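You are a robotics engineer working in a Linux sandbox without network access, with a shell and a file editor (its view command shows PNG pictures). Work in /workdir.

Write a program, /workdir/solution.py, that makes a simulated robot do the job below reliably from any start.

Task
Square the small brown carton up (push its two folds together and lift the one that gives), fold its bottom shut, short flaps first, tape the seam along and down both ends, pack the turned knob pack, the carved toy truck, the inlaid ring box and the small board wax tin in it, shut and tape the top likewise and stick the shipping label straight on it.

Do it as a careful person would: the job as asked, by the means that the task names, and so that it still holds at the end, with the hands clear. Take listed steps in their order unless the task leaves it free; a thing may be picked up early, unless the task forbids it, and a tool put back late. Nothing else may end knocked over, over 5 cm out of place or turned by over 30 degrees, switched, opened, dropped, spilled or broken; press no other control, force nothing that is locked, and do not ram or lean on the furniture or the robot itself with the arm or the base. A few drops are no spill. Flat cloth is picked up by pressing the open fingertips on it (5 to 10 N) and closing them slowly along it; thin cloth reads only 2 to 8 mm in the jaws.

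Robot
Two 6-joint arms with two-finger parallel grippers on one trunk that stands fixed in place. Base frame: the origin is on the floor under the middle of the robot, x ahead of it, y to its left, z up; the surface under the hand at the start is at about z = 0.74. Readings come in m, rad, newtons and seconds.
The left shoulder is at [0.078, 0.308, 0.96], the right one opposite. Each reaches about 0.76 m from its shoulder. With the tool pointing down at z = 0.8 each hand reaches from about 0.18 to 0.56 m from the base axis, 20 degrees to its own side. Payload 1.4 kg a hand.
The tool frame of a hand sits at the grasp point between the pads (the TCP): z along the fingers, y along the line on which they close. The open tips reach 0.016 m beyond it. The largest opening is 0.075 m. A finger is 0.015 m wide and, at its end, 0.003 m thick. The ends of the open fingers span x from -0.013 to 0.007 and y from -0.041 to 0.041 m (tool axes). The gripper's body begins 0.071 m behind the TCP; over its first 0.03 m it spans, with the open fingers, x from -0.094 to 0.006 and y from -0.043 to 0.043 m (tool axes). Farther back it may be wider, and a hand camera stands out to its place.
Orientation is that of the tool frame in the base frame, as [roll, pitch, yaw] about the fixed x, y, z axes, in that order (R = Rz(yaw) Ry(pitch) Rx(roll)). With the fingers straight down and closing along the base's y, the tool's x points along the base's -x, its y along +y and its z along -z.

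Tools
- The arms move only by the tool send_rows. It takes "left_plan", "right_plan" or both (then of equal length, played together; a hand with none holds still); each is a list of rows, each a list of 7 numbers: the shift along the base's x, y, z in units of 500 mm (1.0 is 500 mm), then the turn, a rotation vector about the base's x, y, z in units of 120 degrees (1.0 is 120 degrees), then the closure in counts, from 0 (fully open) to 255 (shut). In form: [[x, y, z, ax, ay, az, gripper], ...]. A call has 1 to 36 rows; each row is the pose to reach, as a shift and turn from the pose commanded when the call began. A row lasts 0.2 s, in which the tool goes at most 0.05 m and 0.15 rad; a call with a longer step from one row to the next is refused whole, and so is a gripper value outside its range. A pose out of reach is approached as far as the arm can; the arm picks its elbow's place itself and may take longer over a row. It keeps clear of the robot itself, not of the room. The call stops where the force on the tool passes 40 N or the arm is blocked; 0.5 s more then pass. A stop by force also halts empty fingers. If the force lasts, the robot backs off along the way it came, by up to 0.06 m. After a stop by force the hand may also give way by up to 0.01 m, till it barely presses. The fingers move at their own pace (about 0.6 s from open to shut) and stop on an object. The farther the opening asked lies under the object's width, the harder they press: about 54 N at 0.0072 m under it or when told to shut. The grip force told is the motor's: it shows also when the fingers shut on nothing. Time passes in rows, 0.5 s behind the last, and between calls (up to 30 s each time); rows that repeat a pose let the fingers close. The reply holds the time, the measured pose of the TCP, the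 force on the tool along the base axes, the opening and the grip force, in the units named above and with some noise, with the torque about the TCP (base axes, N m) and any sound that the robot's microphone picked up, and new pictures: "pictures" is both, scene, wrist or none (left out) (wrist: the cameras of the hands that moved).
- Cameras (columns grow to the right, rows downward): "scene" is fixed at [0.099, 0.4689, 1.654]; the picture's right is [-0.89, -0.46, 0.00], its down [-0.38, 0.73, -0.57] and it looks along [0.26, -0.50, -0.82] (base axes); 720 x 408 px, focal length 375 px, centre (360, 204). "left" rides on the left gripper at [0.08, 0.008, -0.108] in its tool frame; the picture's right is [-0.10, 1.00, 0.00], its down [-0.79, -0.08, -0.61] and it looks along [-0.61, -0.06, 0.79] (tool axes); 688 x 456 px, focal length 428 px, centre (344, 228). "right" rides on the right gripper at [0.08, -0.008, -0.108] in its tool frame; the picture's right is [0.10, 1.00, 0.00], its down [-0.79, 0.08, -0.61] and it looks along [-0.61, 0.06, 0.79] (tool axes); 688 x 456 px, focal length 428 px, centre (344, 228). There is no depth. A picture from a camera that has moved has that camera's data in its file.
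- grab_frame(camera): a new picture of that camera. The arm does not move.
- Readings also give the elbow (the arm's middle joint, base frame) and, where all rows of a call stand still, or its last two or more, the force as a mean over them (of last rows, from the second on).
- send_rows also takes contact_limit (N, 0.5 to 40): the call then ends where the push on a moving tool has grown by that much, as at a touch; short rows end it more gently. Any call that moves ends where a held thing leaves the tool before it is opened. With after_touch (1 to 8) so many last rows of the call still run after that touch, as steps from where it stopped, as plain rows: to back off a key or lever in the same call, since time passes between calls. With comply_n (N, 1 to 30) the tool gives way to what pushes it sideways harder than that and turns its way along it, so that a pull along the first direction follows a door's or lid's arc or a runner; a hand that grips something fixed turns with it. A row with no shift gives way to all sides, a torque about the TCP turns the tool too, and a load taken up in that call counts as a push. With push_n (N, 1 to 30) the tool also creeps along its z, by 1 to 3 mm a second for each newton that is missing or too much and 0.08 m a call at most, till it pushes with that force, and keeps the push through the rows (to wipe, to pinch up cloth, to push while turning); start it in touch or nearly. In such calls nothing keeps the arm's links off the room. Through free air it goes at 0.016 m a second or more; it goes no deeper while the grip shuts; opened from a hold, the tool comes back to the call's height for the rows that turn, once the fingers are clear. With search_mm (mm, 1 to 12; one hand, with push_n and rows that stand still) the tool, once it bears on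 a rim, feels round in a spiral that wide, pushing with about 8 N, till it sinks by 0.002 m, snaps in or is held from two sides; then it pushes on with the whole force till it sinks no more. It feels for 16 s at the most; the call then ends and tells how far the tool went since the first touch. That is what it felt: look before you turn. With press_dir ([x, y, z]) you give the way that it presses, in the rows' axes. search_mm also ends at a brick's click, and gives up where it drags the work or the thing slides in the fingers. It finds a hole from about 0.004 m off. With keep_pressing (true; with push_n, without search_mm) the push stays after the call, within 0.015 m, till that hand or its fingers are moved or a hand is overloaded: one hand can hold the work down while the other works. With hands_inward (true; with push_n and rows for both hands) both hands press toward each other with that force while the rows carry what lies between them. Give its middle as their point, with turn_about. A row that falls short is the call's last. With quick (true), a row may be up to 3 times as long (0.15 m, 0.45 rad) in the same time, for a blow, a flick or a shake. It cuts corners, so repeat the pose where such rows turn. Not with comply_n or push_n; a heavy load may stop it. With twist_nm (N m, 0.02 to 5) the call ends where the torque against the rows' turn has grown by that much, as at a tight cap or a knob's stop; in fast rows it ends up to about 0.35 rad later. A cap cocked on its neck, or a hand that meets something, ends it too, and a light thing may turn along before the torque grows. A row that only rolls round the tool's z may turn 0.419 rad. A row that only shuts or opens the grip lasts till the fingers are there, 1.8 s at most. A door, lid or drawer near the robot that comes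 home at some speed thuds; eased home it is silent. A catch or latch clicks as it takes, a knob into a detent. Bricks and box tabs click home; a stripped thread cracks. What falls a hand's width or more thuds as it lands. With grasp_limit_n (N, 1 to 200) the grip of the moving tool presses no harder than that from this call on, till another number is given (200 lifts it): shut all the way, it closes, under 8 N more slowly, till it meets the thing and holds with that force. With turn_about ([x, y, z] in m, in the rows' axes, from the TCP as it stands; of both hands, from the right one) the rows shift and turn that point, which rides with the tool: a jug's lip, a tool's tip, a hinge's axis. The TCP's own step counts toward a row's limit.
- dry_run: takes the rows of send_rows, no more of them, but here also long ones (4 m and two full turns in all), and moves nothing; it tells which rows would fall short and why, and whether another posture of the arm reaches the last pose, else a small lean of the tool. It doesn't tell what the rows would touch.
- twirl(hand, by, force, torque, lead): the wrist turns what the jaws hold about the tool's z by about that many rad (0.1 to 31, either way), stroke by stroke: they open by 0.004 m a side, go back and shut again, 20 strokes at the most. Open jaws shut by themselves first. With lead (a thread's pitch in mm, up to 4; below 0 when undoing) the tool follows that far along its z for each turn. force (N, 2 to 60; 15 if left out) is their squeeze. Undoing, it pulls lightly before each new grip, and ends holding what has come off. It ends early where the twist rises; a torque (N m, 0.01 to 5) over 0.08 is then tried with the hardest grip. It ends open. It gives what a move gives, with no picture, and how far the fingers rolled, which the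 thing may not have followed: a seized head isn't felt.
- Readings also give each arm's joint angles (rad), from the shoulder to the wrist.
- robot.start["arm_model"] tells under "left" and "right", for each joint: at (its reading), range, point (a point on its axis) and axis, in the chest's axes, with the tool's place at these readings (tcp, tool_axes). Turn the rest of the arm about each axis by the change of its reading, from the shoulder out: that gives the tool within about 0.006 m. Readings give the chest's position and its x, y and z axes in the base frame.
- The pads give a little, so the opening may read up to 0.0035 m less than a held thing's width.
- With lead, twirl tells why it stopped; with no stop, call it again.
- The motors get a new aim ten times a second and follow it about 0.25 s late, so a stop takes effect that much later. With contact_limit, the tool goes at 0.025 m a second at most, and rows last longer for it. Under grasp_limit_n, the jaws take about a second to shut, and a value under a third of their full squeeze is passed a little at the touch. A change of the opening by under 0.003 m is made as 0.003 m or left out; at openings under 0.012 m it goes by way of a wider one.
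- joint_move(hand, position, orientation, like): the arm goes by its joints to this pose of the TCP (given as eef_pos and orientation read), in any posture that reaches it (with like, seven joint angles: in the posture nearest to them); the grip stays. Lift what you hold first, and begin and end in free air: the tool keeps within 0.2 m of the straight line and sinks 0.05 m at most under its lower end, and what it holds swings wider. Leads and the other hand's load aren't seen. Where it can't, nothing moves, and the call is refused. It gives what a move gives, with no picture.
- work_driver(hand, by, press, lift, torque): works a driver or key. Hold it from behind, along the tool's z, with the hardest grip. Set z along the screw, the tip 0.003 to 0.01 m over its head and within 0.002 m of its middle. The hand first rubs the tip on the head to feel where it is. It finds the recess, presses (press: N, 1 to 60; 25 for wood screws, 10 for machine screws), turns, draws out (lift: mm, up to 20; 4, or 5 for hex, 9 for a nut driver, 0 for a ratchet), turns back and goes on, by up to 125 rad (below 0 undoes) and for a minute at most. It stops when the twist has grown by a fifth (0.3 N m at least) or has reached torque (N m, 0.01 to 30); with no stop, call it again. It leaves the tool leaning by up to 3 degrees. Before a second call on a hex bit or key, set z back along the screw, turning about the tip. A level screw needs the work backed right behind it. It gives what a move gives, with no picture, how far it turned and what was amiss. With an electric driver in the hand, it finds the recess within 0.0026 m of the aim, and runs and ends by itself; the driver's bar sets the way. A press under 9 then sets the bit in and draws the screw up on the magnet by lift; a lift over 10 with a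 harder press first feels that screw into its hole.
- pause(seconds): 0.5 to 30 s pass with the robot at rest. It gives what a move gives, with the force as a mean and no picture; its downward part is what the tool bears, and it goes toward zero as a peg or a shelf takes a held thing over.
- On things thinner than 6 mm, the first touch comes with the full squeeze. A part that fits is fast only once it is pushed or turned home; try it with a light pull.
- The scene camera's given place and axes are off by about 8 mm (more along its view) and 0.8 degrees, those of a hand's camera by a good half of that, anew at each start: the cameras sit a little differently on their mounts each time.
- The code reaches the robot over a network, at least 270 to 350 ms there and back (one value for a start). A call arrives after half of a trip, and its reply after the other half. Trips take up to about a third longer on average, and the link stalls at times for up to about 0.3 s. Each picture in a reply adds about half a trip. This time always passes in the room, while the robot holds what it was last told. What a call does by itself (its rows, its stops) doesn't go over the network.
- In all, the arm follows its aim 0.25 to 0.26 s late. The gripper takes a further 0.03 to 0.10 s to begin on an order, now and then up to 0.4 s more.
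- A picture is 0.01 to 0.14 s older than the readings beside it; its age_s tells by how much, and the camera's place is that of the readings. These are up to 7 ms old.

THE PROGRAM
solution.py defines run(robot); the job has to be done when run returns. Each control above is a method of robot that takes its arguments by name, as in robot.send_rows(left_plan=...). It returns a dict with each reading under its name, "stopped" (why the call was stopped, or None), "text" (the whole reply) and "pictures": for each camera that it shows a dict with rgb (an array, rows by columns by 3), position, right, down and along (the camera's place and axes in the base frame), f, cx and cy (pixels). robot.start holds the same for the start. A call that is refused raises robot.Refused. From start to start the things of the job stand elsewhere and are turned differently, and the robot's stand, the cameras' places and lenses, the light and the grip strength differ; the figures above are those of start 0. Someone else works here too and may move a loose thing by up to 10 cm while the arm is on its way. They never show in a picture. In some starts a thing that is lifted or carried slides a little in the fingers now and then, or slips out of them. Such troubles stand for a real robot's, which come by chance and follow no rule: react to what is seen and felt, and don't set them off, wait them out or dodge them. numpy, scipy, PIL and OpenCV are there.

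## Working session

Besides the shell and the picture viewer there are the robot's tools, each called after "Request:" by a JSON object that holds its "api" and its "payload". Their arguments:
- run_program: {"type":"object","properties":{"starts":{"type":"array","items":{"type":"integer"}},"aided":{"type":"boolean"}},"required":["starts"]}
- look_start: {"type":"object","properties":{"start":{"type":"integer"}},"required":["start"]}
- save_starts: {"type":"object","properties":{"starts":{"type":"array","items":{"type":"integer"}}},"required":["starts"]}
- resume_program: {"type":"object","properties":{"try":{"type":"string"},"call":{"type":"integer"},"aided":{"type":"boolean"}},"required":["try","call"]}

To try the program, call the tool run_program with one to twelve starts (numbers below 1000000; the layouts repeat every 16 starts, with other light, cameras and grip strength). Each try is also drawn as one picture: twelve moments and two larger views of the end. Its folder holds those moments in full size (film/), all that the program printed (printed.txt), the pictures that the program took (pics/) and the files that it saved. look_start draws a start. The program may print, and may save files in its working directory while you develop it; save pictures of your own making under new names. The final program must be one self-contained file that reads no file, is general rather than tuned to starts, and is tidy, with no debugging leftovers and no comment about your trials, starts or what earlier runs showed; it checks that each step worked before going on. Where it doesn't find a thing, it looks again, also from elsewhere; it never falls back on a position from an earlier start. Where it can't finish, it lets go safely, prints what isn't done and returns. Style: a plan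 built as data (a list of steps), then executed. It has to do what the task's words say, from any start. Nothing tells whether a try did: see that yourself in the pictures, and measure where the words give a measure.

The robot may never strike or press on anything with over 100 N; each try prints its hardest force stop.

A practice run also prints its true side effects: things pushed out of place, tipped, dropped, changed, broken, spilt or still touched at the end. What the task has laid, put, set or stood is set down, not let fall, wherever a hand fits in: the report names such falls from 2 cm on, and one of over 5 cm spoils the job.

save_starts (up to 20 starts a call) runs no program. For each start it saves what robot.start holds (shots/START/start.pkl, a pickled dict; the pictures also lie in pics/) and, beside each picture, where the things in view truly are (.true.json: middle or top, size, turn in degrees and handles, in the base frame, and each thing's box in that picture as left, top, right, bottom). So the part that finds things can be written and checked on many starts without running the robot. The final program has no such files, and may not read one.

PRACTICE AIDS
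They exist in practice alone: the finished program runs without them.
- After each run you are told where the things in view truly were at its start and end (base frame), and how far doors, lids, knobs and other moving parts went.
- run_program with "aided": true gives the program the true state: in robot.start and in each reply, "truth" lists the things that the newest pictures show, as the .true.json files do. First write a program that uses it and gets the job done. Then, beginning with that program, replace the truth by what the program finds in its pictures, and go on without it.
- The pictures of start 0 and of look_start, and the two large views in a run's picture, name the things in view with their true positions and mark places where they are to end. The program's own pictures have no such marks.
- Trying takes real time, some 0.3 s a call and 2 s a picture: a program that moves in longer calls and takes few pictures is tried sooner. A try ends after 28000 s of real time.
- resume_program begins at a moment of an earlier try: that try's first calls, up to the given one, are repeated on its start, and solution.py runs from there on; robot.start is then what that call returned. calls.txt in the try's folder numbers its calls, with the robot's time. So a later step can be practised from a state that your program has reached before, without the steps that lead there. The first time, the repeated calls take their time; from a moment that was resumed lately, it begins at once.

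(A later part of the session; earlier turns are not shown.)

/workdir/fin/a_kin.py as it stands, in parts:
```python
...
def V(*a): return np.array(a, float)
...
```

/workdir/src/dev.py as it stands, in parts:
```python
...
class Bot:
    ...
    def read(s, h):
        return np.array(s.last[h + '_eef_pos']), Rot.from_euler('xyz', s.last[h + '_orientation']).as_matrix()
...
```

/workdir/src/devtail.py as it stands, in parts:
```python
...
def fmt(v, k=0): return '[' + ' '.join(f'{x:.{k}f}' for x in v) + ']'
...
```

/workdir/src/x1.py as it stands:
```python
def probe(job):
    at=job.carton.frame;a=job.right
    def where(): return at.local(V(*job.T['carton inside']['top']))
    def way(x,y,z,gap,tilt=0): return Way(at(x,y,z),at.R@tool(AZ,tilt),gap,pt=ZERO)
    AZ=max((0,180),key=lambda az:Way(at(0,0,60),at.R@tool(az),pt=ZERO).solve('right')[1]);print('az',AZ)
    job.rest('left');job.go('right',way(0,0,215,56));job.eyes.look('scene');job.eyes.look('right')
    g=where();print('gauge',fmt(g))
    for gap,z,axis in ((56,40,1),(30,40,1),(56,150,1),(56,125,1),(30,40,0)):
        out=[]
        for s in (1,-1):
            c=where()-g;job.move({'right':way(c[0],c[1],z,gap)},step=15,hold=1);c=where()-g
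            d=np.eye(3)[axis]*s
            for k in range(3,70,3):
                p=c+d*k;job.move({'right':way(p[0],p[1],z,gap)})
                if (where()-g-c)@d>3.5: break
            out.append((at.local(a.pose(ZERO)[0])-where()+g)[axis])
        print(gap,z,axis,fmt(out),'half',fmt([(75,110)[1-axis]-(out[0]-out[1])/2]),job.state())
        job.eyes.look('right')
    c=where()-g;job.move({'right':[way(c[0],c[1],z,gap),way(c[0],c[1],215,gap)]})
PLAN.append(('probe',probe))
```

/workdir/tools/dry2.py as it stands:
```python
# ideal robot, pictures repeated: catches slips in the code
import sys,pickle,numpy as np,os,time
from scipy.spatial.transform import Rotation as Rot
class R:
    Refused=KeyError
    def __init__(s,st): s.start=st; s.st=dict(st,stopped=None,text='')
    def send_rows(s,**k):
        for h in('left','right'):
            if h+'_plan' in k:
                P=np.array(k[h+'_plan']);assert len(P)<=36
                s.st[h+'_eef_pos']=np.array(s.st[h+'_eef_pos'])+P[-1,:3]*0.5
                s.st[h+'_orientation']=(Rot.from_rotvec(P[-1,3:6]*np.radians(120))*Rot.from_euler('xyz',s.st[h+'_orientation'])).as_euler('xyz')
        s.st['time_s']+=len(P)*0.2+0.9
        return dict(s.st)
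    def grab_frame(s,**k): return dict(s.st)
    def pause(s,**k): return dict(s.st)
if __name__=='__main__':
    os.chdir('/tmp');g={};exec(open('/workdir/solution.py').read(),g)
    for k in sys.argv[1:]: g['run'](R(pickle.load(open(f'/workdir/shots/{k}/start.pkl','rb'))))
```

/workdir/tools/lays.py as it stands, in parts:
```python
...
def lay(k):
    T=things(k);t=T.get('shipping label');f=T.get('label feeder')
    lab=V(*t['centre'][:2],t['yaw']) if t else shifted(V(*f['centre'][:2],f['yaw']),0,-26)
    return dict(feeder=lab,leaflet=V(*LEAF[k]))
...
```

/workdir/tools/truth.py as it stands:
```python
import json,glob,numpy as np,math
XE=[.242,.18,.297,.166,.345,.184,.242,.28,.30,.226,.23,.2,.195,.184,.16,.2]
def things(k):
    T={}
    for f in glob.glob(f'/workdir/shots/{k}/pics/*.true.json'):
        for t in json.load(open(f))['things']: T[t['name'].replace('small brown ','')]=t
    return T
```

```bash
cd /workdir; cat fin/d_see.py fin/e_find.py
```

```text
# ---------------------------------------------------------------- seeing

HUES = {    # range of hue in degrees, and range of colour strength
    'card': (50, 74, 0.2, 0.6), 'tan': (50, 88, 0.17, 0.62), 'brown': (18, 48, 0.24, 1.2), 'red': (-14, 18, 0.4, 3),
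    'green': (120, 178, 0.18, 3), 'blue': (200, 265, 0.25, 3)}


def whiteness(rgb):
    """The colour of the table in a picture: that of its bluest part."""
    pixels = rgb[::3, ::3].reshape(-1, 3).astype(float)
    bright = pixels[(pixels[:, 2] >= np.percentile(pixels[:, 2], 85)) & (pixels.max(1) < 250)]
    white = np.median(bright if len(bright) else pixels, 0) + 2
    return white / white.max()


def grown(mask, pixels): return cv2.dilate(mask.astype('uint8'), np.ones((2 * pixels + 1,) * 2, 'uint8')) > 0


class View:
    """A picture, with the place of its camera and the arms as they were read."""

    def __init__(self, camera, picture, arms):
        self.camera, self.rgb, self.f = camera, picture['rgb'], picture['f']
        self.centre = V(picture['cx'] - 0.5, picture['cy'] - 0.5)
        u, _, vt = np.linalg.svd(np.array([picture['right'], picture['down'], picture['along']]).T)
        self.told = self.p, self.R = V(*picture['position']), u @ vt
        self.arms = {hand: (arm.q_read, arm.gap / 1000) for hand, arm in arms.items()}

    def place(self, mount, offsets):
        """Corrects the camera's place by the error of its mount and by the arms' joint offsets."""
        p, R = self.told; R = R @ rotv(mount[3:]); p = p + R @ mount[:3]
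        self.offsets = offsets
        if self.camera in HANDS:
            q = self.arms[self.camera][0]
            (p0, R0), (p1, R1) = fk(self.camera, q), fk(self.camera, q + offsets[self.camera])
            p, R = p1 + R1 @ R0.T @ (p - p0), R1 @ R0.T @ R
        self.p, self.R = p, R

    def develop(self, white):
        """Works out brightness, hue and colour strength against the table's colour, and what the robot hides."""
        rgb = (cv2.GaussianBlur(self.rgb.astype('float32'), (0, 0), 0.7) + 2) / white.astype('float32')
        self.hidden = self.robot_mask()
        rgb /= np.percentile(rgb.max(2)[~self.hidden], 88)
        red, green, blue = np.moveaxis(rgb + 0.01, 2, 0)
        a, b = np.log(red / green), np.log(green / blue)
        self.light, self.strength, self.hue = rgb.max(2), np.hypot(a, b), (np.degrees(np.arctan2(b, a)) + 60) % 360 - 60
        self.brown = np.clip((red - blue) / (red + green + blue + 0.05) / 0.16, 0, 1)

    def px(self, X):
        v = (np.asarray(X) - self.p) @ self.R
        return v[..., :2] / np.maximum(v[..., 2:], 0.01) * self.f + self.centre

    def ray(self, uv):
        uv = (np.asarray(uv, float) - self.centre) / self.f
        return np.concatenate([uv, np.ones_like(uv[..., :1])], -1) @ self.R.T

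    def on_level(self, uv, z):
        d = self.ray(uv)
        return self.p + d * ((z - self.p[2]) / np.minimum(d[..., 2:], -0.01))

    def cover(self, *clouds):
        """The pixels within the outlines of clouds of points."""
        mask = np.zeros(self.rgb.shape[:2], 'uint8')
        for X in clouds:
            X = X[(X - self.p) @ self.R[:, 2] > 0.02]
            if len(X) > 2: cv2.fillConvexPoly(mask, cv2.convexHull(np.clip(self.px(X), -2e4, 2e4).astype('int32')), 1)
        return mask > 0

    def robot_mask(self):
        clouds, own = [skin([SHELF], 0.05), skin([(V(-0.06, 0, 1.3), LEVEL, V(0.04, 0.04, 0.45))], 0.05)], []
        for hand, (q, gap) in self.arms.items():
            p, R, P, _ = chain(hand, q + self.offsets[hand])
            fingers = [p + finger_points(gap, side) @ R.T for side in (-1, 1)]
            if hand == self.camera:
                own = fingers
                continue
            links = [(P[0] - UP * 0.11, P[1], 0.05), (P[1], P[2], 0.045), (P[2], P[3], 0.05), (P[3], P[4], 0.045)]
            clouds += [np.vstack([c + BALL * r for c in np.linspace(a, b, 4)]) for a, b, r in links]
            clouds += [p + part @ R.T for part in (PALM[:84], PALM[84:88], PALM[88:])] + fingers
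        mask = grown(self.cover(*clouds), 4) | grown(self.cover(*own), 12)
        mask[380:] |= bool(own)
        return mask

    def colour(self, name):
        low, high, weak, strong = HUES[name]
        return (self.hue > low) & (self.hue < high) & (self.strength > weak) & (self.strength < strong) & (self.light > 0.06)

    def sample(self, field, uv, outside=np.nan):
        uv = uv.astype('float32')
        return cv2.remap(field.astype('float32'), uv[..., 0], uv[..., 1], cv2.INTER_LINEAR, borderValue=outside)

    def card(self):
        """How brown each pixel is; unknown where the robot or a coloured thing is seen."""
        other = (self.strength > 0.25) & (self.light > 0.15) & ((self.hue < 40) | (self.hue > 110) | (self.strength > 0.75))
        return np.where(self.hidden | other, np.nan, self.brown).astype('float32')


def ray_hits(origin, rays, boxes):
    """Whether each ray meets one of the boxes."""
    hit = np.zeros(len(rays), bool)
    for c, A, h in boxes:
        start, d = (origin - c) @ A, rays @ A + 1e-12
        a, b = (-h - start) / d, (h - start) / d
        enter = np.minimum(a, b).max(1)
        hit |= (enter < np.maximum(a, b).min(1)) & (enter > 0)
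    return hit


def on_edges(C, marks):
    """The points that marks (box, corner, corner, share of the way) stand for among the corners C."""
    box, i, j = marks[:, :3].astype(int).T
    return C[box, i] * (1 - marks[:, 3:]) + C[box, j] * marks[:, 3:]


def outline(view, boxes, gap=0.008):
    """Marks on the boxes' common outline in a view, and the outward normals there."""
    C = corners(boxes)
    marks = np.array([(b, i, j, (k + 0.5) / n) for b in range(len(C)) for i, j in EDGES
                      for n in [int(norm(C[b, i] - C[b, j]) / gap)] for k in range(n)])
    X = on_edges(C, marks); uv = view.px(X)
    d = view.px(on_edges(C, marks + V(0, 0, 0, 0.01))) - uv
    n = d[:, ::-1] * V(1, -1) / (norm(d, axis=1)[:, None] + 1e-9)
    a, b, far_a, far_b = (ray_hits(view.p, view.ray(uv + n * k), boxes) for k in (0.15, -0.15, 4, -4))
    good = (a != b) & (far_a == a) & (far_b == b) & ((X - view.p) @ view.R[:, 2] > 0.03)
    n[a] *= -1
    return marks[good], n[good]


def seek(view, field, uv, n, reach, width=3):
    """How far along n the field steps down from 1 to 0, whether it does, and whether it is known there."""
    k = np.arange(-reach - width, reach + width + 1); m = 2 * reach + 1
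    profile = view.sample(field, uv[:, None] + n[:, None] * k[:, None])
    drop = sum(profile[:, width - j:width - j + m] - profile[:, width + j:width + j + m] for j in range(1, width + 1)) / width
    known = np.isfinite(drop[:, reach]); drop = np.nan_to_num(drop, nan=-1)
    i = np.argmax(drop - 0.3 * np.abs(k[width:-width]) / reach, 1).clip(1, m - 2)
    a, b, c = (drop[np.arange(len(uv)), i + j] for j in (-1, 0, 1))
    return i - reach + np.clip(0.5 * (c - a) / np.maximum(2 * b - a - c, 1e-3), -1, 1), (b > 0.45) & (np.minimum(a, c) > 0), known


def softened(misses):
    """Misses made smaller the larger they are, so that a few wild ones do not lead a fit."""
    return np.sign(misses) * np.sqrt(np.log1p(np.square(misses)))


def fit_outline(views, build, x, spread, reaches, more=lambda x: [], field=View.card, likely=None):
    """Fits x so that the boxes build(x) lie on the outline of a field of the views, x staying within about spread
    of where it is likely.

    Gives x, and the share of the visible outline that then fits.
    """
    start, fields = x if likely is None else likely, [field(v) for v in views]
    for reach in reaches:
        boxes = build(x); C = corners(boxes); found = []; seen = fitting = 0
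        for view, values in zip(views, fields):
            marks, n = outline(view, boxes)
            if not len(marks): continue
            uv = view.px(on_edges(C, marks))
            mm = view.f / norm(view.p - C.mean((0, 1))) / 1000
            d, good, known = seek(view, values, uv, n, max(3, int(reach * mm)))
            found.append((view, marks[good], n[good], (uv + n * d[:, None])[good]))
            seen += known.sum(); fitting += (good & (abs(d) < max(2, 3 * mm))).sum()

        def misses(x):
            C = corners(build(x))
            pixels = np.concatenate([((v.px(on_edges(C, m)) - uv) * n).sum(1) for v, m, n, uv in found] + [more(x)])
            return np.r_[0.4 * softened(pixels / max(1, reach / 8)), (x - start) / spread]

        fit = least_squares(misses, x, max_nfev=6, x_scale=spread)
        x = fit.x
    build(x)
    return x, fitting / max(seen, 1)


GRID = np.stack(np.meshgrid(np.arange(0.05, 0.85, 0.004), np.arange(-0.8, 0.5, 0.004), [TABLE], indexing='ij'), -1)[:, :, 0]


def laid_on(view, field, X):
    """A field of a view at the points X; nan where those are not seen."""
    return np.where((X - view.p) @ view.R[:, 2] > 0.05, view.sample(np.where(view.hidden, np.nan, field), view.px(X)), np.nan)


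def votes(views, field, X=GRID):
    """The mean of a field, less a half, over the views that see the points X."""
    laid = np.array([laid_on(v, field(v), X) for v in views])
    return (np.nansum(laid - 0.5, 0) / np.maximum(np.isfinite(laid).sum(0), 1)).astype('float32')


def best_match(values, pattern, yaws):
    """The score and the spot at which pattern(x, y), in mm, matches values on GRID best."""
    u, v = np.meshgrid(*[np.arange(-62, 63) * 4.0] * 2, indexing='ij'); best = (-np.inf,)
    for yaw in yaws:
        kernel = pattern(np.stack([u * cos(yaw) + v * sin(yaw), v * cos(yaw) - u * sin(yaw)], -1)).astype('float32')
        score = cv2.filter2D(values, -1, kernel, borderType=cv2.BORDER_CONSTANT)
        best = max(best, (score.max(), score.argmax(), yaw))
    return best[0], V(*GRID.reshape(-1, 3)[best[1], :2], best[2])


def flat_carton(views):
    """The rough spot of the flat carton: the rectangle with the most card in it and the least about it."""
    def pattern(X): return 2 * (outside(X, V(185, 126)) < 0) - 1 * (outside(X, V(185, 126)) < 24)
    score, spot = best_match(votes(views, lambda v: v.colour('card') & (v.light > 0.4)), pattern, range(-150, 30, 3))
    return shifted(spot, -75) if score > 800 else None


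def fingertips(views):
    """Where a hand camera sees its open fingers' ends: pairs of tool point and pixel."""
    view, found = views[0], []
    dark = np.median([v.light for v in views], 0); p, R = fk(view.camera, view.arms[view.camera][0] + view.offsets[view.camera])
    for side in (-1, 1):
        end = V(0.007, side * 0.0393, 0.016); x, y = view.px(p + R @ end).astype(int) - 45
        window = dark[y:y + 100, x:x + 90]
        labels = cv2.connectedComponents((window < 0.5 * np.median(window[:10]) + 0.06).astype('uint8'))[1]
        rows, columns = np.nonzero((labels == np.bincount(labels[-1], labels[-1] > 0).argmax()) & (labels > 0))
        if len(rows) and rows.min() > 0: found.append((end, V(x + columns[rows < rows.min() + 4].mean(), y + rows.min() - 0.5)))
    return found


class Eyes:
    """The three cameras: the errors of their mounts, and the table's colour in each."""

    def __init__(self, bot):
        self.bot, self.white = bot, {}
        self.mounts = {camera: np.zeros(6) for camera in (*HANDS, 'scene')}

    def place(self, view):
        view.place(self.mounts[view.camera], {hand: arm.offset for hand, arm in self.bot.arms.items()})

    def refresh(self, view):
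        self.place(view); view.develop(self.white.get(view.camera, whiteness(view.rgb)))
        return view

    def look(self, camera):
        return self.refresh(View(camera, self.bot.call('grab_frame', camera=camera)['pictures'][camera], self.bot.arms))

    def calibrate(self, views, spot, reaches, landmarks=()):
        """Finds joint offsets and camera mounts from views of the flat carton and of landmarks (spot and patches).

        Gives the carton, and the share of its outline that fits.
        """
        for camera in self.mounts:
            self.white[camera] = np.median([whiteness(v.rgb) for v in views if v.camera == camera], 0)
        for view in views: self.refresh(view)
        own = {hand: [v for v in views if v.camera == hand] for hand in HANDS}
        tips = [(own[hand][0], *pair) for hand in HANDS for pair in fingertips(own[hand])]

        def build(x):
            for k, camera in enumerate(self.mounts): self.mounts[camera] = x[3 + 6 * k:9 + 6 * k]
            self.bot.left.offset, self.bot.right.offset = x[21:27], x[27:33]
            for view in views: self.place(view)
            return Carton(x[:3]).boxes()

        def more(x):
            poses = [fk(v.camera, v.arms[v.camera][0] + v.offsets[v.camera]) for v, _, _ in tips]
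            misses = [np.repeat(v.px(p + R @ end) - uv, 8) / 2 for (v, end, uv), (p, R) in zip(tips, poses)]
            misses += [p.misses(at) / p.mm for at, (_, seen) in zip(x[33:].reshape(-1, 3), landmarks) for p in seen]
            return np.concatenate([[], *misses])

        mount, loose = V(3, 3, 5, 7, 7, 7) / 1000, V(0.03, 0.03, 4)
        spread = np.r_[loose, mount, mount, mount * 2.5, [0.02, 0.02, 0.02, 0.04, 0.04, 0.04] * 2, np.tile(loose, len(landmarks))]
        spots = np.ravel([at for at, _ in landmarks])
        x = np.r_[spot, *self.mounts.values(), self.bot.left.offset, self.bot.right.offset, spots]
        x, share = fit_outline(views, build, x, spread, reaches, more, likely=np.r_[spot, np.zeros(30), spots])
        for view in views: self.refresh(view)
        for arm in self.bot.arms.values(): arm.q = arm.q_read + arm.offset
        return Carton(x[:3]), share

# ---------------------------------------------------------------- finding the things

LOOKS = {   # a thing's parts: their colour, and points on their skin in its frame
    'knob pack': [('blue', block(GOODS['knob pack'], (0, 0, 18)))],
    'ring box': [('brown', block(GOODS['ring box'], (0, 0, 19)))],
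    'toy truck': [('tan', np.vstack([block((92, 28, 16), (0, 0, 15)), block((26, 28, 2), (0, 0, 37))]))],
    'wax tin': [('green', disc(23, 30))],
    'gun': [('red', disc(36, 54, *ROLL[:2])), ('red', block((124, 17, 35), ZERO) @ Rz(-4) + V(-84, -18, 28))]}
SYMMETRY = {'knob pack': 180, 'ring box': 90, 'toy truck': 180, 'wax tin': 1, 'gun': 360}
COMPASS = np.array([(cos(a), sin(a)) for a in range(0, 360, 20)])


class Patch:
    """A patch of one colour in a view: how far it reaches in each direction, where its edge is not hidden."""

    def __init__(self, view, contour, blind, cloud):
        self.view, self.cloud = view, cloud
        reach = contour @ COMPASS.T; ends = contour[reach.argmax(0)]
        self.reach, self.free = reach.max(0) + 0.5, ~blind[ends[:, 1], ends[:, 0]]
        self.at = view.on_level((contour.min(0) + contour.max(0)) / 2, TABLE + cloud[:, 2].mean() / 1000)
        self.mm = (self.at - view.p) @ view.R[:, 2] / view.f * 1000
        self.size = (self.reach[:9] + self.reach[9:]).max() * self.mm / norm(cloud[:, None] - cloud, axis=2).max()

    def misses(self, spot):
        """By how many mm the part's outline passes the patch's, were the thing at spot."""
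        at = on_table(*spot)
        return ((self.view.px(at.origin + self.cloud @ at.R.T / 1000) @ COMPASS.T).max(0) - self.reach)[self.free] * self.mm


def patches(view, colour, cloud, covered):
    """The patches of a colour that are about as large as a part."""
    blind = view.hidden | view.cover(*covered)
    mask = cv2.morphologyEx((view.colour(colour) & ~blind).astype('uint8'), cv2.MORPH_OPEN, np.ones((2, 2), 'uint8'), anchor=(0, 0))
    mask = cv2.morphologyEx(np.roll(mask, (1, 1), (0, 1)), cv2.MORPH_CLOSE, np.ones((3, 3), 'uint8'))
    blind[[0, -1]] = blind[:, [0, -1]] = True; blind = grown(blind, 2)
    contours = [c[:, 0] for c in cv2.findContours(mask, cv2.RETR_EXTERNAL, cv2.CHAIN_APPROX_SIMPLE)[0] if cv2.contourArea(c) > 25]
    found = [Patch(view, c, blind, cloud) for c in contours]
    return [p for p in found if 0.45 < p.size < 1.35 and p.free.sum() > 6 and 0.13 < p.at[0] < 0.85 and -0.75 < p.at[1] < 0.5]


def locate(name, views, covering, near=None):
    """The spot of a thing in the views (or None) and its patches. The boxes covering hide what looks like it."""
    covered = [c + (SIGNS * (h + 0.004)) @ A.T for c, A, h in covering]
    parts = [[p for v in views for p in patches(v, colour, cloud, covered)] for colour, cloud in LOOKS[name]]
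    seeds = [p for p in parts[0] if near is None or norm(p.at[:2] - near[:2]) < 0.2]
    best, offset = (9, None, []), LOOKS[name][0][1].mean(0) * V(1, 1, 0) / 1000
    while seeds:
        seed = max(seeds, key=lambda s: sum(p.free.sum() for p in seeds if norm(p.at - s.at) < 0.025))
        seeds = [p for p in seeds if norm(p.at - seed.at) > 0.025]
        own = [p for p in parts[0] if norm(p.at - seed.at) < 0.04] + [p for k in parts[1:] for p in k if 0.09 < norm(p.at - seed.at) < 0.17]

        def misses(spot, scale): return softened(np.concatenate([p.misses(spot) for p in own]) / scale)

        middle = np.median([p.at for p in own if p.cloud is seed.cloud], 0)
        spot = min((V(*(middle - Rz(yaw) @ offset)[:2], yaw) for yaw in range(-180, 180, 10)), key=lambda s: norm(misses(s, 6)))
        for scale in (4, 1.5): spot = least_squares(misses, spot, args=(scale,), x_scale=V(0.001, 0.001, 1), max_nfev=12).x
        fitting = {p: (abs(p.misses(spot)) < 4 + p.mm).sum() for p in own}
        own = [p for p in own if fitting[p] > 0.6 * p.free.sum()]
        score = sum(map(fitting.get, own))
        if score > best[0] and len({id(p.cloud) for p in own}) == len(parts): best = score, spot, own
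    return best[1:]


def paper(view): return np.where(view.hidden, np.nan, np.clip((view.light - 0.45) / 0.35, 0, 1)).astype('float32')


def fit_label(views, spot, reaches):
    return fit_outline(views, lambda x: shape('feeder', x)[1:], spot, V(0.01, 0.01, 4), reaches, field=paper)


def feeder(views):
    """The spot of the label on its feeder: a white rectangle with a dark margin on three sides."""
    def pattern(X):
        label, top = outside(X, V(*LABEL[:2]) / 2) < 0, outside(X - V(0, 38), V(60, 47)) < 0
        return (label & (X[..., 1] > -15)) * 1.0 - (top & ~label)
    score, spot = best_match(votes(views, paper, GRID + UP * LABEL_HEIGHT / 1000), pattern, range(-180, 0, 4))
    return fit_label(views, spot, (8, 5, 3))[0] if score > 90 else None


def leaflet(views, covering):
    """The spot of the leaflet's foot: that of the leaning plane on which the views agree about its drawings."""
    y, s = np.meshgrid(np.arange(-0.35, 0.45, 0.005), np.arange(0.02, 0.24, 0.005))
    plane = np.stack([s * sin(LEAFLET_LEAN), y, s * cos(LEAFLET_LEAN)], -1)
    fields = [np.where(v.hidden | grown(v.cover(*corners(covering)), 4), np.nan, v.brown).astype('float32') for v in views]

    def agreement(x, yaw):
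        X = V(x, -0.3, TABLE) + plane @ Rz(yaw).T
        laid = [np.where((X - v.p) @ v.R[:, 2] > 0.05, v.sample(f, v.px(X)), np.nan) for v, f in zip(views, fields)]
        marks = np.nan_to_num([cv2.blur(a, (3, 3)) - cv2.GaussianBlur(a, (11, 11), 4) for a in laid])
        return marks.sum(0) ** 2 - (marks ** 2).sum(0)

    x, yaw = max(itertools.product(np.arange(0.52, 0.9, 0.008), (-5, 0, 5)), key=lambda c: agreement(*c).sum())
    weight = np.sqrt(np.maximum(agreement(x, yaw).sum(0), 0))
    return shifted(V(x, -0.3, yaw), 0, 1000 * y[0][np.convolve(weight, np.hanning(91) ** 0.3, 'same').argmax()])


def table_edges(views):
    """The x of the table's near edge, and the y of its right and left edges."""
    top, x, y = votes(views, lambda v: v.light > 0.42) - 0.05, GRID[:, 0, 0], GRID[0, :, 1]
    near = x[np.cumsum(top[x < 0.42][:, (y > -0.4) & (y < 0.2)].mean(1)).argmin()]
    across = np.cumsum(top[(x > near + 0.02) & (x < near + 0.3)].mean(0))
    return near, (y[across.argmin()], y[across.argmax()])


def fit_carton(views, carton):
    """The carton's state fitted to the views, and the share of its outline that fits."""
    def state(x): return carton.but(spot=x[:3], skew=x[3], upper=x[4:8], lower=x[8:])
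    squared = carton.skew > 20
    flaps = [np.where((angles < 45) & free, 4, 0.01) for angles, free in ((carton.upper, squared), (carton.lower, squared and carton.lying))]
    spread = np.r_[0.02, 0.02, 5, 8 if squared and carton.lower.min() < 45 else 0.01, *flaps]
    x = np.r_[carton.spot, carton.skew, carton.upper, carton.lower]
    x, share = fit_outline(views, lambda x: state(x).boxes(), x, spread, (24, 14, 8, 5))
    return state(x), share


def sought_carton(views, carton):
    """The carton at the spot, up to 0.13 m from its own, where its outline best parts card from other things."""
    shifts = np.array([(x, y, 0) for x, y in itertools.product(np.arange(-0.128, 0.13, 0.008), repeat=2)])
    fields, best = [v.card() for v in views], (-np.inf,)
    for turn in range(-45, 46, 5):
        boxes, score = carton.but(spot=carton.spot + V(0, 0, turn)).boxes(), np.zeros(len(shifts))
        for view, field in zip(views, fields):
            marks, n = outline(view, boxes, 0.02)
            if not len(marks): continue
            uv = view.px(on_edges(corners(boxes), marks) + shifts[:, None]); n = n * 0.008 * view.f / norm(view.p - carton.middle.origin)
            score += np.nansum(view.sample(field, uv - n) - view.sample(field, uv + n), 1)
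        best = max(best, (score.max(), score.argmax(), turn))
    return carton.but(spot=carton.spot + V(*shifts[best[1], :2], best[2]))
```

```bash
cd /workdir; cat /tmp/p1.py; cat tools/dr.py; cat /tmp/x1.py; cat tools/lays.py; cat /tmp/t1.py; cat tools/L.py
```

```text
exec(open('/workdir/tools/lays.py').read())
from scipy.optimize import minimize
def pts(gap):
    P=[]
    for side in (-1,1):
        for back in (0,10,20,32,46,60,75,87):
            fl=np.interp(back,(0,46,75),(3,14,25))
            for x in np.linspace(-max(9,8+back*0.98),6,2+back//20): P+=[(x,side*(gap/2+y),16-back) for y in (0,fl)]
    return np.vstack([np.array(P),PALM*1000+V(1,0,0)*(PALM[:,:1]>0.05)*4])
names=list(GOODS);Z={'knob pack':29,'toy truck':31,'ring box':29,'wax tin':25}
def margins(u,spot,hand='right',show=False):
    at=on_table(*spot);out={};placed=[]
    for n,(x,y,pitch,cant,al) in zip(names,u.reshape(4,5)):
        L,W,H=GOODS[n];T=Rx(cant);s=np.sign(cant)
        o=V(x,y-s*W/2,7)+T@V(0,s*W/2,0);R=T@tool(0,pitch);p=o+T@V(al,0,Z[n])
        P=p+pts(JAWS[n]+9)@R.T
        C=np.vstack([disc(28,0),disc(28,H)]) if n=='wax tin' else skin(shape(n,ZERO),0.01)*1000-UP*TABLE*1000
        C=np.vstack([o+C@T.T,V(x,y,7)+C])
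        low=P[P[:,2]<185]
        out[n]=dict(xp=110-low[:,0].max(),xm=110+low[:,0].min(),yp=75-low[:,1].max(),ym=75+low[:,1].min(),wall=min(110-abs(C[:,0]).max(),75-abs(C[:,1]).max()))
        for m,(c,h) in placed:
            out[n]['f '+m[:4]]=outside(P-c,h).min()+3;out[n]['t '+m[:4]]=outside(C-c,h).min()+3
        q,mg=Way(at(*p),at.R@R,pt=ZERO).solve(hand);X,r=balls(hand,q);X=at.local(X[:5])
        rim=skin([(V(0,0,.14),LEVEL,V(.11,.075,.04))],0.008)*1000
        out[n]['arm']=(norm(X[:,None]-rim,axis=2).min(1)-r[:5]*1000).min();out[n]['q']=mg*100
        placed.append((n,(V(x,y,7+H/2),V(L,W,H)/2)))
    if show:
        for n,v in zip(names,u.reshape(4,5)): print(n,fmt(v),' '.join(f'{k}={a:.0f}' for k,a in out[n].items()))
    return np.array([a for o in out.values() for a in o.values()])
spot=V(.424,-.084,-36)
for sy in (1,-1):
  for sx in (1,-1):
    u0=np.array([(-42*sx,34*sy,-20*sx,15*sy,5*sx),(44*sx,-38*sy,20*sx,-8*sy,-5*sx),(-38*sx,-33*sy,-20*sx,-15*sy,0),(42*sx,31*sy,20*sx,15*sy,0)],float).ravel()
    f=least_squares(lambda u:np.r_[np.exp(-margins(u,spot)/5)*8,u[3::5]/40,u[4::5]/V(25,20,5,1)],u0,max_nfev=40);print(sx,sy,round(f.cost,2));margins(f.x,spot,show=True)
# dry run of steps FIRST..LAST from a saved state, with an ideal robot
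exec(open('/workdir/tools/L.py').read());import dry2
job=load_state(f'/workdir/runs/{sys.argv[1]}/s{sys.argv[2]}.pkl');st=dict(time_s=0)
for h,a in job.arms.items(): st.update({h+'_eef_pos':a.sent[0],h+'_orientation':Rotation.from_matrix(a.sent[1]).as_euler('xyz'),h+'_finger_gap':0.0026})
job.robot=dry2.R(st);job.reply=st;job.see_carton=lambda *a,**k:None;job.eyes.look=lambda c:None;job.spot_of=lambda name,*a:job.spots[name];holding=lambda *a:True;job.settle=lambda *a,**k:None
if not hasattr(job.layout,'choices'): job.layout.choices=None
if len(sys.argv)>4: exec(open(sys.argv[4]).read())
for k,(what,step,*args) in enumerate(PLAN):
    if int(sys.argv[2])<=k<=int(sys.argv[3]): step(job,*args);print(k,what,round(job.reply['time_s']))
job.log_layout([])
Taping.miss=lambda s,a,n=[0]:(n.__setitem__(0,n[0]+1),V(-7 if n[0]<4 else -14,0,-5))[1]
T0=Arm.take;Arm.take=lambda s,r:(T0(s,r),setattr(s,"gap",2.6))[0]
exec(open('/workdir/tools/L.py').read())
from truth import *
LEAF=[(.71,-.305,0),(.617,-.252,4),(.71,-.255,0),(.569,-.323,3),(.83,-.29,0),(.66,-.265,0),(.71,-.265,-5),(.75,-.17,0),(.745,-.35,0),(.70,-.16,0),(.713,-.125,0),(.68,-.33,0),(.644,-.284,4),(.65,-.185,0),(.60,-.17,0),(.725,-.22,0)]
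SIDES=[.35,.33,.43,.344,.296,.37,.4,.45,.35,.45,.49,.28,.444,.35,.4,.44]
FLAT=[(.506,-.221,-89),(.382,-.209,-96),(.523,-.255,-116),(.302,-.241,-66),(.551,-.217,-120),(.365,-.21,-100),(.414,-.129,-28),(.423,-.136,-75),(.494,-.114,-99),(.464,-.133,-95),(.448,-.163,2),(.33,-.221,-87),(.362,-.193,-1),(.418,-.194,-73),(.316,-.078,-58),(.437,-.09,-100)]
def lay(k):
    T=things(k);t=T.get('shipping label');f=T.get('label feeder')
    lab=V(*t['centre'][:2],t['yaw']) if t else shifted(V(*f['centre'][:2],f['yaw']),0,-26)
    return dict(feeder=lab,leaflet=V(*LEAF[k]))
def fixed(k): return Room([b for n,s in lay(k).items() for b in shape(n,s)],XE[k])
def show(h): return ' '.join(f'{n}={getattr(h,n):.{0 if abs(c[1])>1 else 2}f}' for n,c in h.CHOICES.items())+f' | {h.left_over:.1f}'
def why(h,room_,th=0.7):
    S=Room.strain;log={}
    def st(self,ways,work=(),mm=7):
        r=S(self,ways,work,mm);K=['lim','give','self','behind','table','fixed','work','arm'];names=[h_[0]+':'+k for h_ in ways for k in K]+['apart']
        for n,v in zip(names,r):
            if v>th: log[n]=max(log.get(n,0),v)
        return [0*v for v in r]
    Room.strain=st;r=max(h.strains(room_));Room.strain=S
    if r>th: log['other']=r
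    return ' '.join(f'{n}={v:.1f}' for n,v in log.items())
def each(h,room):
    S=Room.strain;K=['lim','give','self','behind','table','fixed','work','arm'];n=[0]
    def st(self,ways,work=(),mm=7):
        r=S(self,ways,work,mm);names=[h_[0]+':'+k for h_ in ways for k in K]+['apart']
        print(n[0],' '.join(f'{a}={v:.1f}' for a,v in zip(names,r) if v>0.3), *[fmt(np.degrees(w.solve(h_)[0])) for h_,w in ways.items()]);n[0]+=1
        return r
    Room.strain=st;h.strains(room);Room.strain=S
# offline: arrangement + clearing + drag on the true layouts with an ideal robot
exec(open('/workdir/tools/lays.py').read())
import dry2,pickle
NAMES={'knob pack':'turned knob pack','toy truck':'carved toy truck','ring box':'inlaid ring box','wax tin':'small board wax tin'}
def ideal(k):
    job=Dev(dry2.R(pickle.load(open(f'/workdir/shots/{k}/start.pkl','rb'))));T=things(k)
    job.spots={**lay(k),**{n:V(*T[m]['centre'][:2],T[m]['yaw']) for n,m in NAMES.items()}}
    job.spots['gun']=job.gun_home=V(*GUNS.get(k,(max(.45,XE[k]+.2),-.58,0)));job.near=XE[k];job.sides=(-.76,SIDES[k]);job.carton=Carton(FLAT[k]);job.rest()
    job.see_carton=lambda *a:None;job.eyes.look=lambda c:None
    g=globals();g['locate']=lambda name,*a:(job.spots[name],);g['holding']=lambda *a:True
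    return job
GUNS={3:(.354,-.567,-21),4:(.605,-.655,-15),9:(.48,-.505,4),10:(.459,-.375,2),12:(.429,-.498,14)}
if __name__=='__main__':
  for k in map(int,sys.argv[1].split(',')):
    print('==',k);job=ideal(k);t=time.time()
    try:
        f=f'/tmp/lay{k}.pkl'
        if os.path.exists(f): job.layout=_dec(pickle.load(open(f,'rb')))
        else: arrange(job);pickle.dump(_enc(job.layout),open(f,'wb'))
        make_room(job);drag(job);job.carton=Carton(job.layout.flat);globals()["pin_lower_layer"]=lambda *a:True;square(job);job.left.gap=2;T0=Arm.take;Arm.take=lambda s,r:(T0(s,r),setattr(s,"gap",2.6))[0];stand_up(job);Arm.take=T0
    except Trouble as e: print('TROUBLE',e)
    print('  cpu',round(time.time()-t),'t',round(job.reply['time_s']))
import glob,sys,os
sys.path.insert(0,'/workdir/tools')
exec(''.join(open(f).read() for f in sorted(glob.glob('/workdir/fin/*.py'))+['/workdir/src/devtail.py']))
def save(ims,cols,scale=1,name='a'):
    ims=[cv2.resize(np.ascontiguousarray(i),None,fx=scale,fy=scale,interpolation=cv2.INTER_AREA) for i in ims];h=max(i.shape[0] for i in ims);w=max(i.shape[1] for i in ims)
    S=np.zeros((h*-(-len(ims)//cols),w*cols,3),'uint8')
    for k,i in enumerate(ims):S[k//cols*h:k//cols*h+i.shape[0],k%cols*w:k%cols*w+i.shape[1]]=i
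    cv2.imwrite(f'/workdir/pics/{name}.png',S[...,::-1])
def drawn(v,boxes,im=None,col=(255,0,255)):
    im=v.rgb.copy() if im is None else im;m,n=outline(v,boxes,0.004)
    if len(m):
        for u in v.px(on_edges(corners(boxes),m)):
            x,y=np.round(u).astype(int)
            if 0<=y<im.shape[0] and 0<=x<im.shape[1]:im[y,x]=col
    return im
def views_of(run,job,first=0,last=1e9):
    """Views rebuilt from a run's pictures (the other arm is taken to be at rest)."""
    import json,types
    out=[];ref={}
    for f in sorted(glob.glob(f'/workdir/runs/{run}/pics/*.png'),key=lambda f:int(os.path.basename(f).split('_')[0])):
        if not first<=int(os.path.basename(f).split('_')[0])<=last: continue
        j=json.load(open(f[:-4]+'.json'));cam=f[:-4].split('_')[-1];j['rgb']=cv2.imread(f)[...,::-1].copy()
        arms={h:types.SimpleNamespace(q_read=REST[h].solve(h)[0],gap=75) for h in HANDS};v=View(cam,j,arms)
        if cam in HANDS:
            R=v.R@camera_axes(cam).T;v.arms[cam]=(ik(cam,v.p-R@CAMERA_AT[cam],R)[0],0.075)
        out.append(job.eyes.refresh(v))
    return out
```

```bash
cd /workdir; rm -f /tmp/lay*.pkl; export OMP_NUM_THREADS=1 OPENBLAS_NUM_THREADS=1; (python3 /tmp/t1.py 0,1,2,3,4,5,6,7 > /tmp/o1.txt 2>&1 &) ; (python3 /tmp/t1.py 8,9,10,11,12,13,14,15 > /tmp/o2.txt 2>&1 &); cat > /tmp/g.py <<'E'
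exec(open('/workdir/tools/lays.py').read())
N={'knob':'turned knob pack','truck':'carved toy truck','ring':'inlaid ring box','tin':'small board wax tin'}
for k in range(16):
    T=things(k);print(k,XE[k],'lab',fmt(lay(k)['feeder']*[1000,1000,1]),*[n+fmt(V(*T[m]['centre'][:2],T[m]['yaw'])*[1000,1000,1]) for n,m in N.items()])
E
python3 /tmp/g.py
```

```text
0 0.242 lab [594 43 -102] knob[447 208 -175] truck[492 17 97] ring[363 -55 -13] tin[323 85 -37]
1 0.18 lab [474 21 -66] knob[403 174 168] truck[285 207 125] ring[349 29 31] tin[249 34 -74]
2 0.297 lab [638 81 -111] knob[403 207 122] truck[490 38 -88] ring[458 -61 90] tin[343 -40 71]
3 0.166 lab [488 -11 -88] knob[520 119 -159] truck[278 -17 30] ring[394 2 -19] tin[284 165 -17]
4 0.345 lab [706 -79 -91] knob[507 102 6] truck[375 83 -32] ring[643 96 84] tin[384 -74 106]
5 0.184 lab [520 82 -101] knob[393 264 19] truck[366 133 -175] ring[390 -49 95] tin[306 38 174]
6 0.242 lab [529 71 -108] knob[580 222 -155] truck[362 194 -80] ring[465 209 36] tin[345 81 -18]
7 0.28 lab [640 112 -67] knob[542 285 -17] truck[421 213 -109] ring[456 74 -75] tin[356 52 -132]
8 0.3 lab [639 31 -102] knob[491 68 -153] truck[386 133 -110] ring[560 164 139] tin[309 -29 -174]
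9 0.226 lab [575 106 -115] knob[320 332 -18] truck[323 158 -51] ring[426 146 -104] tin[573 263 -50]
10 0.23 lab [592 81 -125] knob[471 86 -10] truck[350 192 -113] ring[432 170 179] tin[433 332 -27]
11 0.2 lab [543 -17 -75] knob[455 115 -174] truck[394 197 -9] ring[397 -7 8] tin[550 129 169]
12 0.195 lab [503 93 -118] knob[512 284 112] truck[283 240 55] ring[346 79 -87] tin[411 236 -77]
13 0.184 lab [509 12 -59] knob[492 197 -53] truck[309 204 162] ring[356 40 169] tin[272 62 69]
14 0.16 lab [497 173 -102] knob[352 358 138] truck[207 358 -7] ring[360 177 94] tin[265 121 78]
15 0.2 lab [597 139 -103] knob[485 249 -161] truck[359 179 120] ring[450 106 -100] tin[312 304 66]
```

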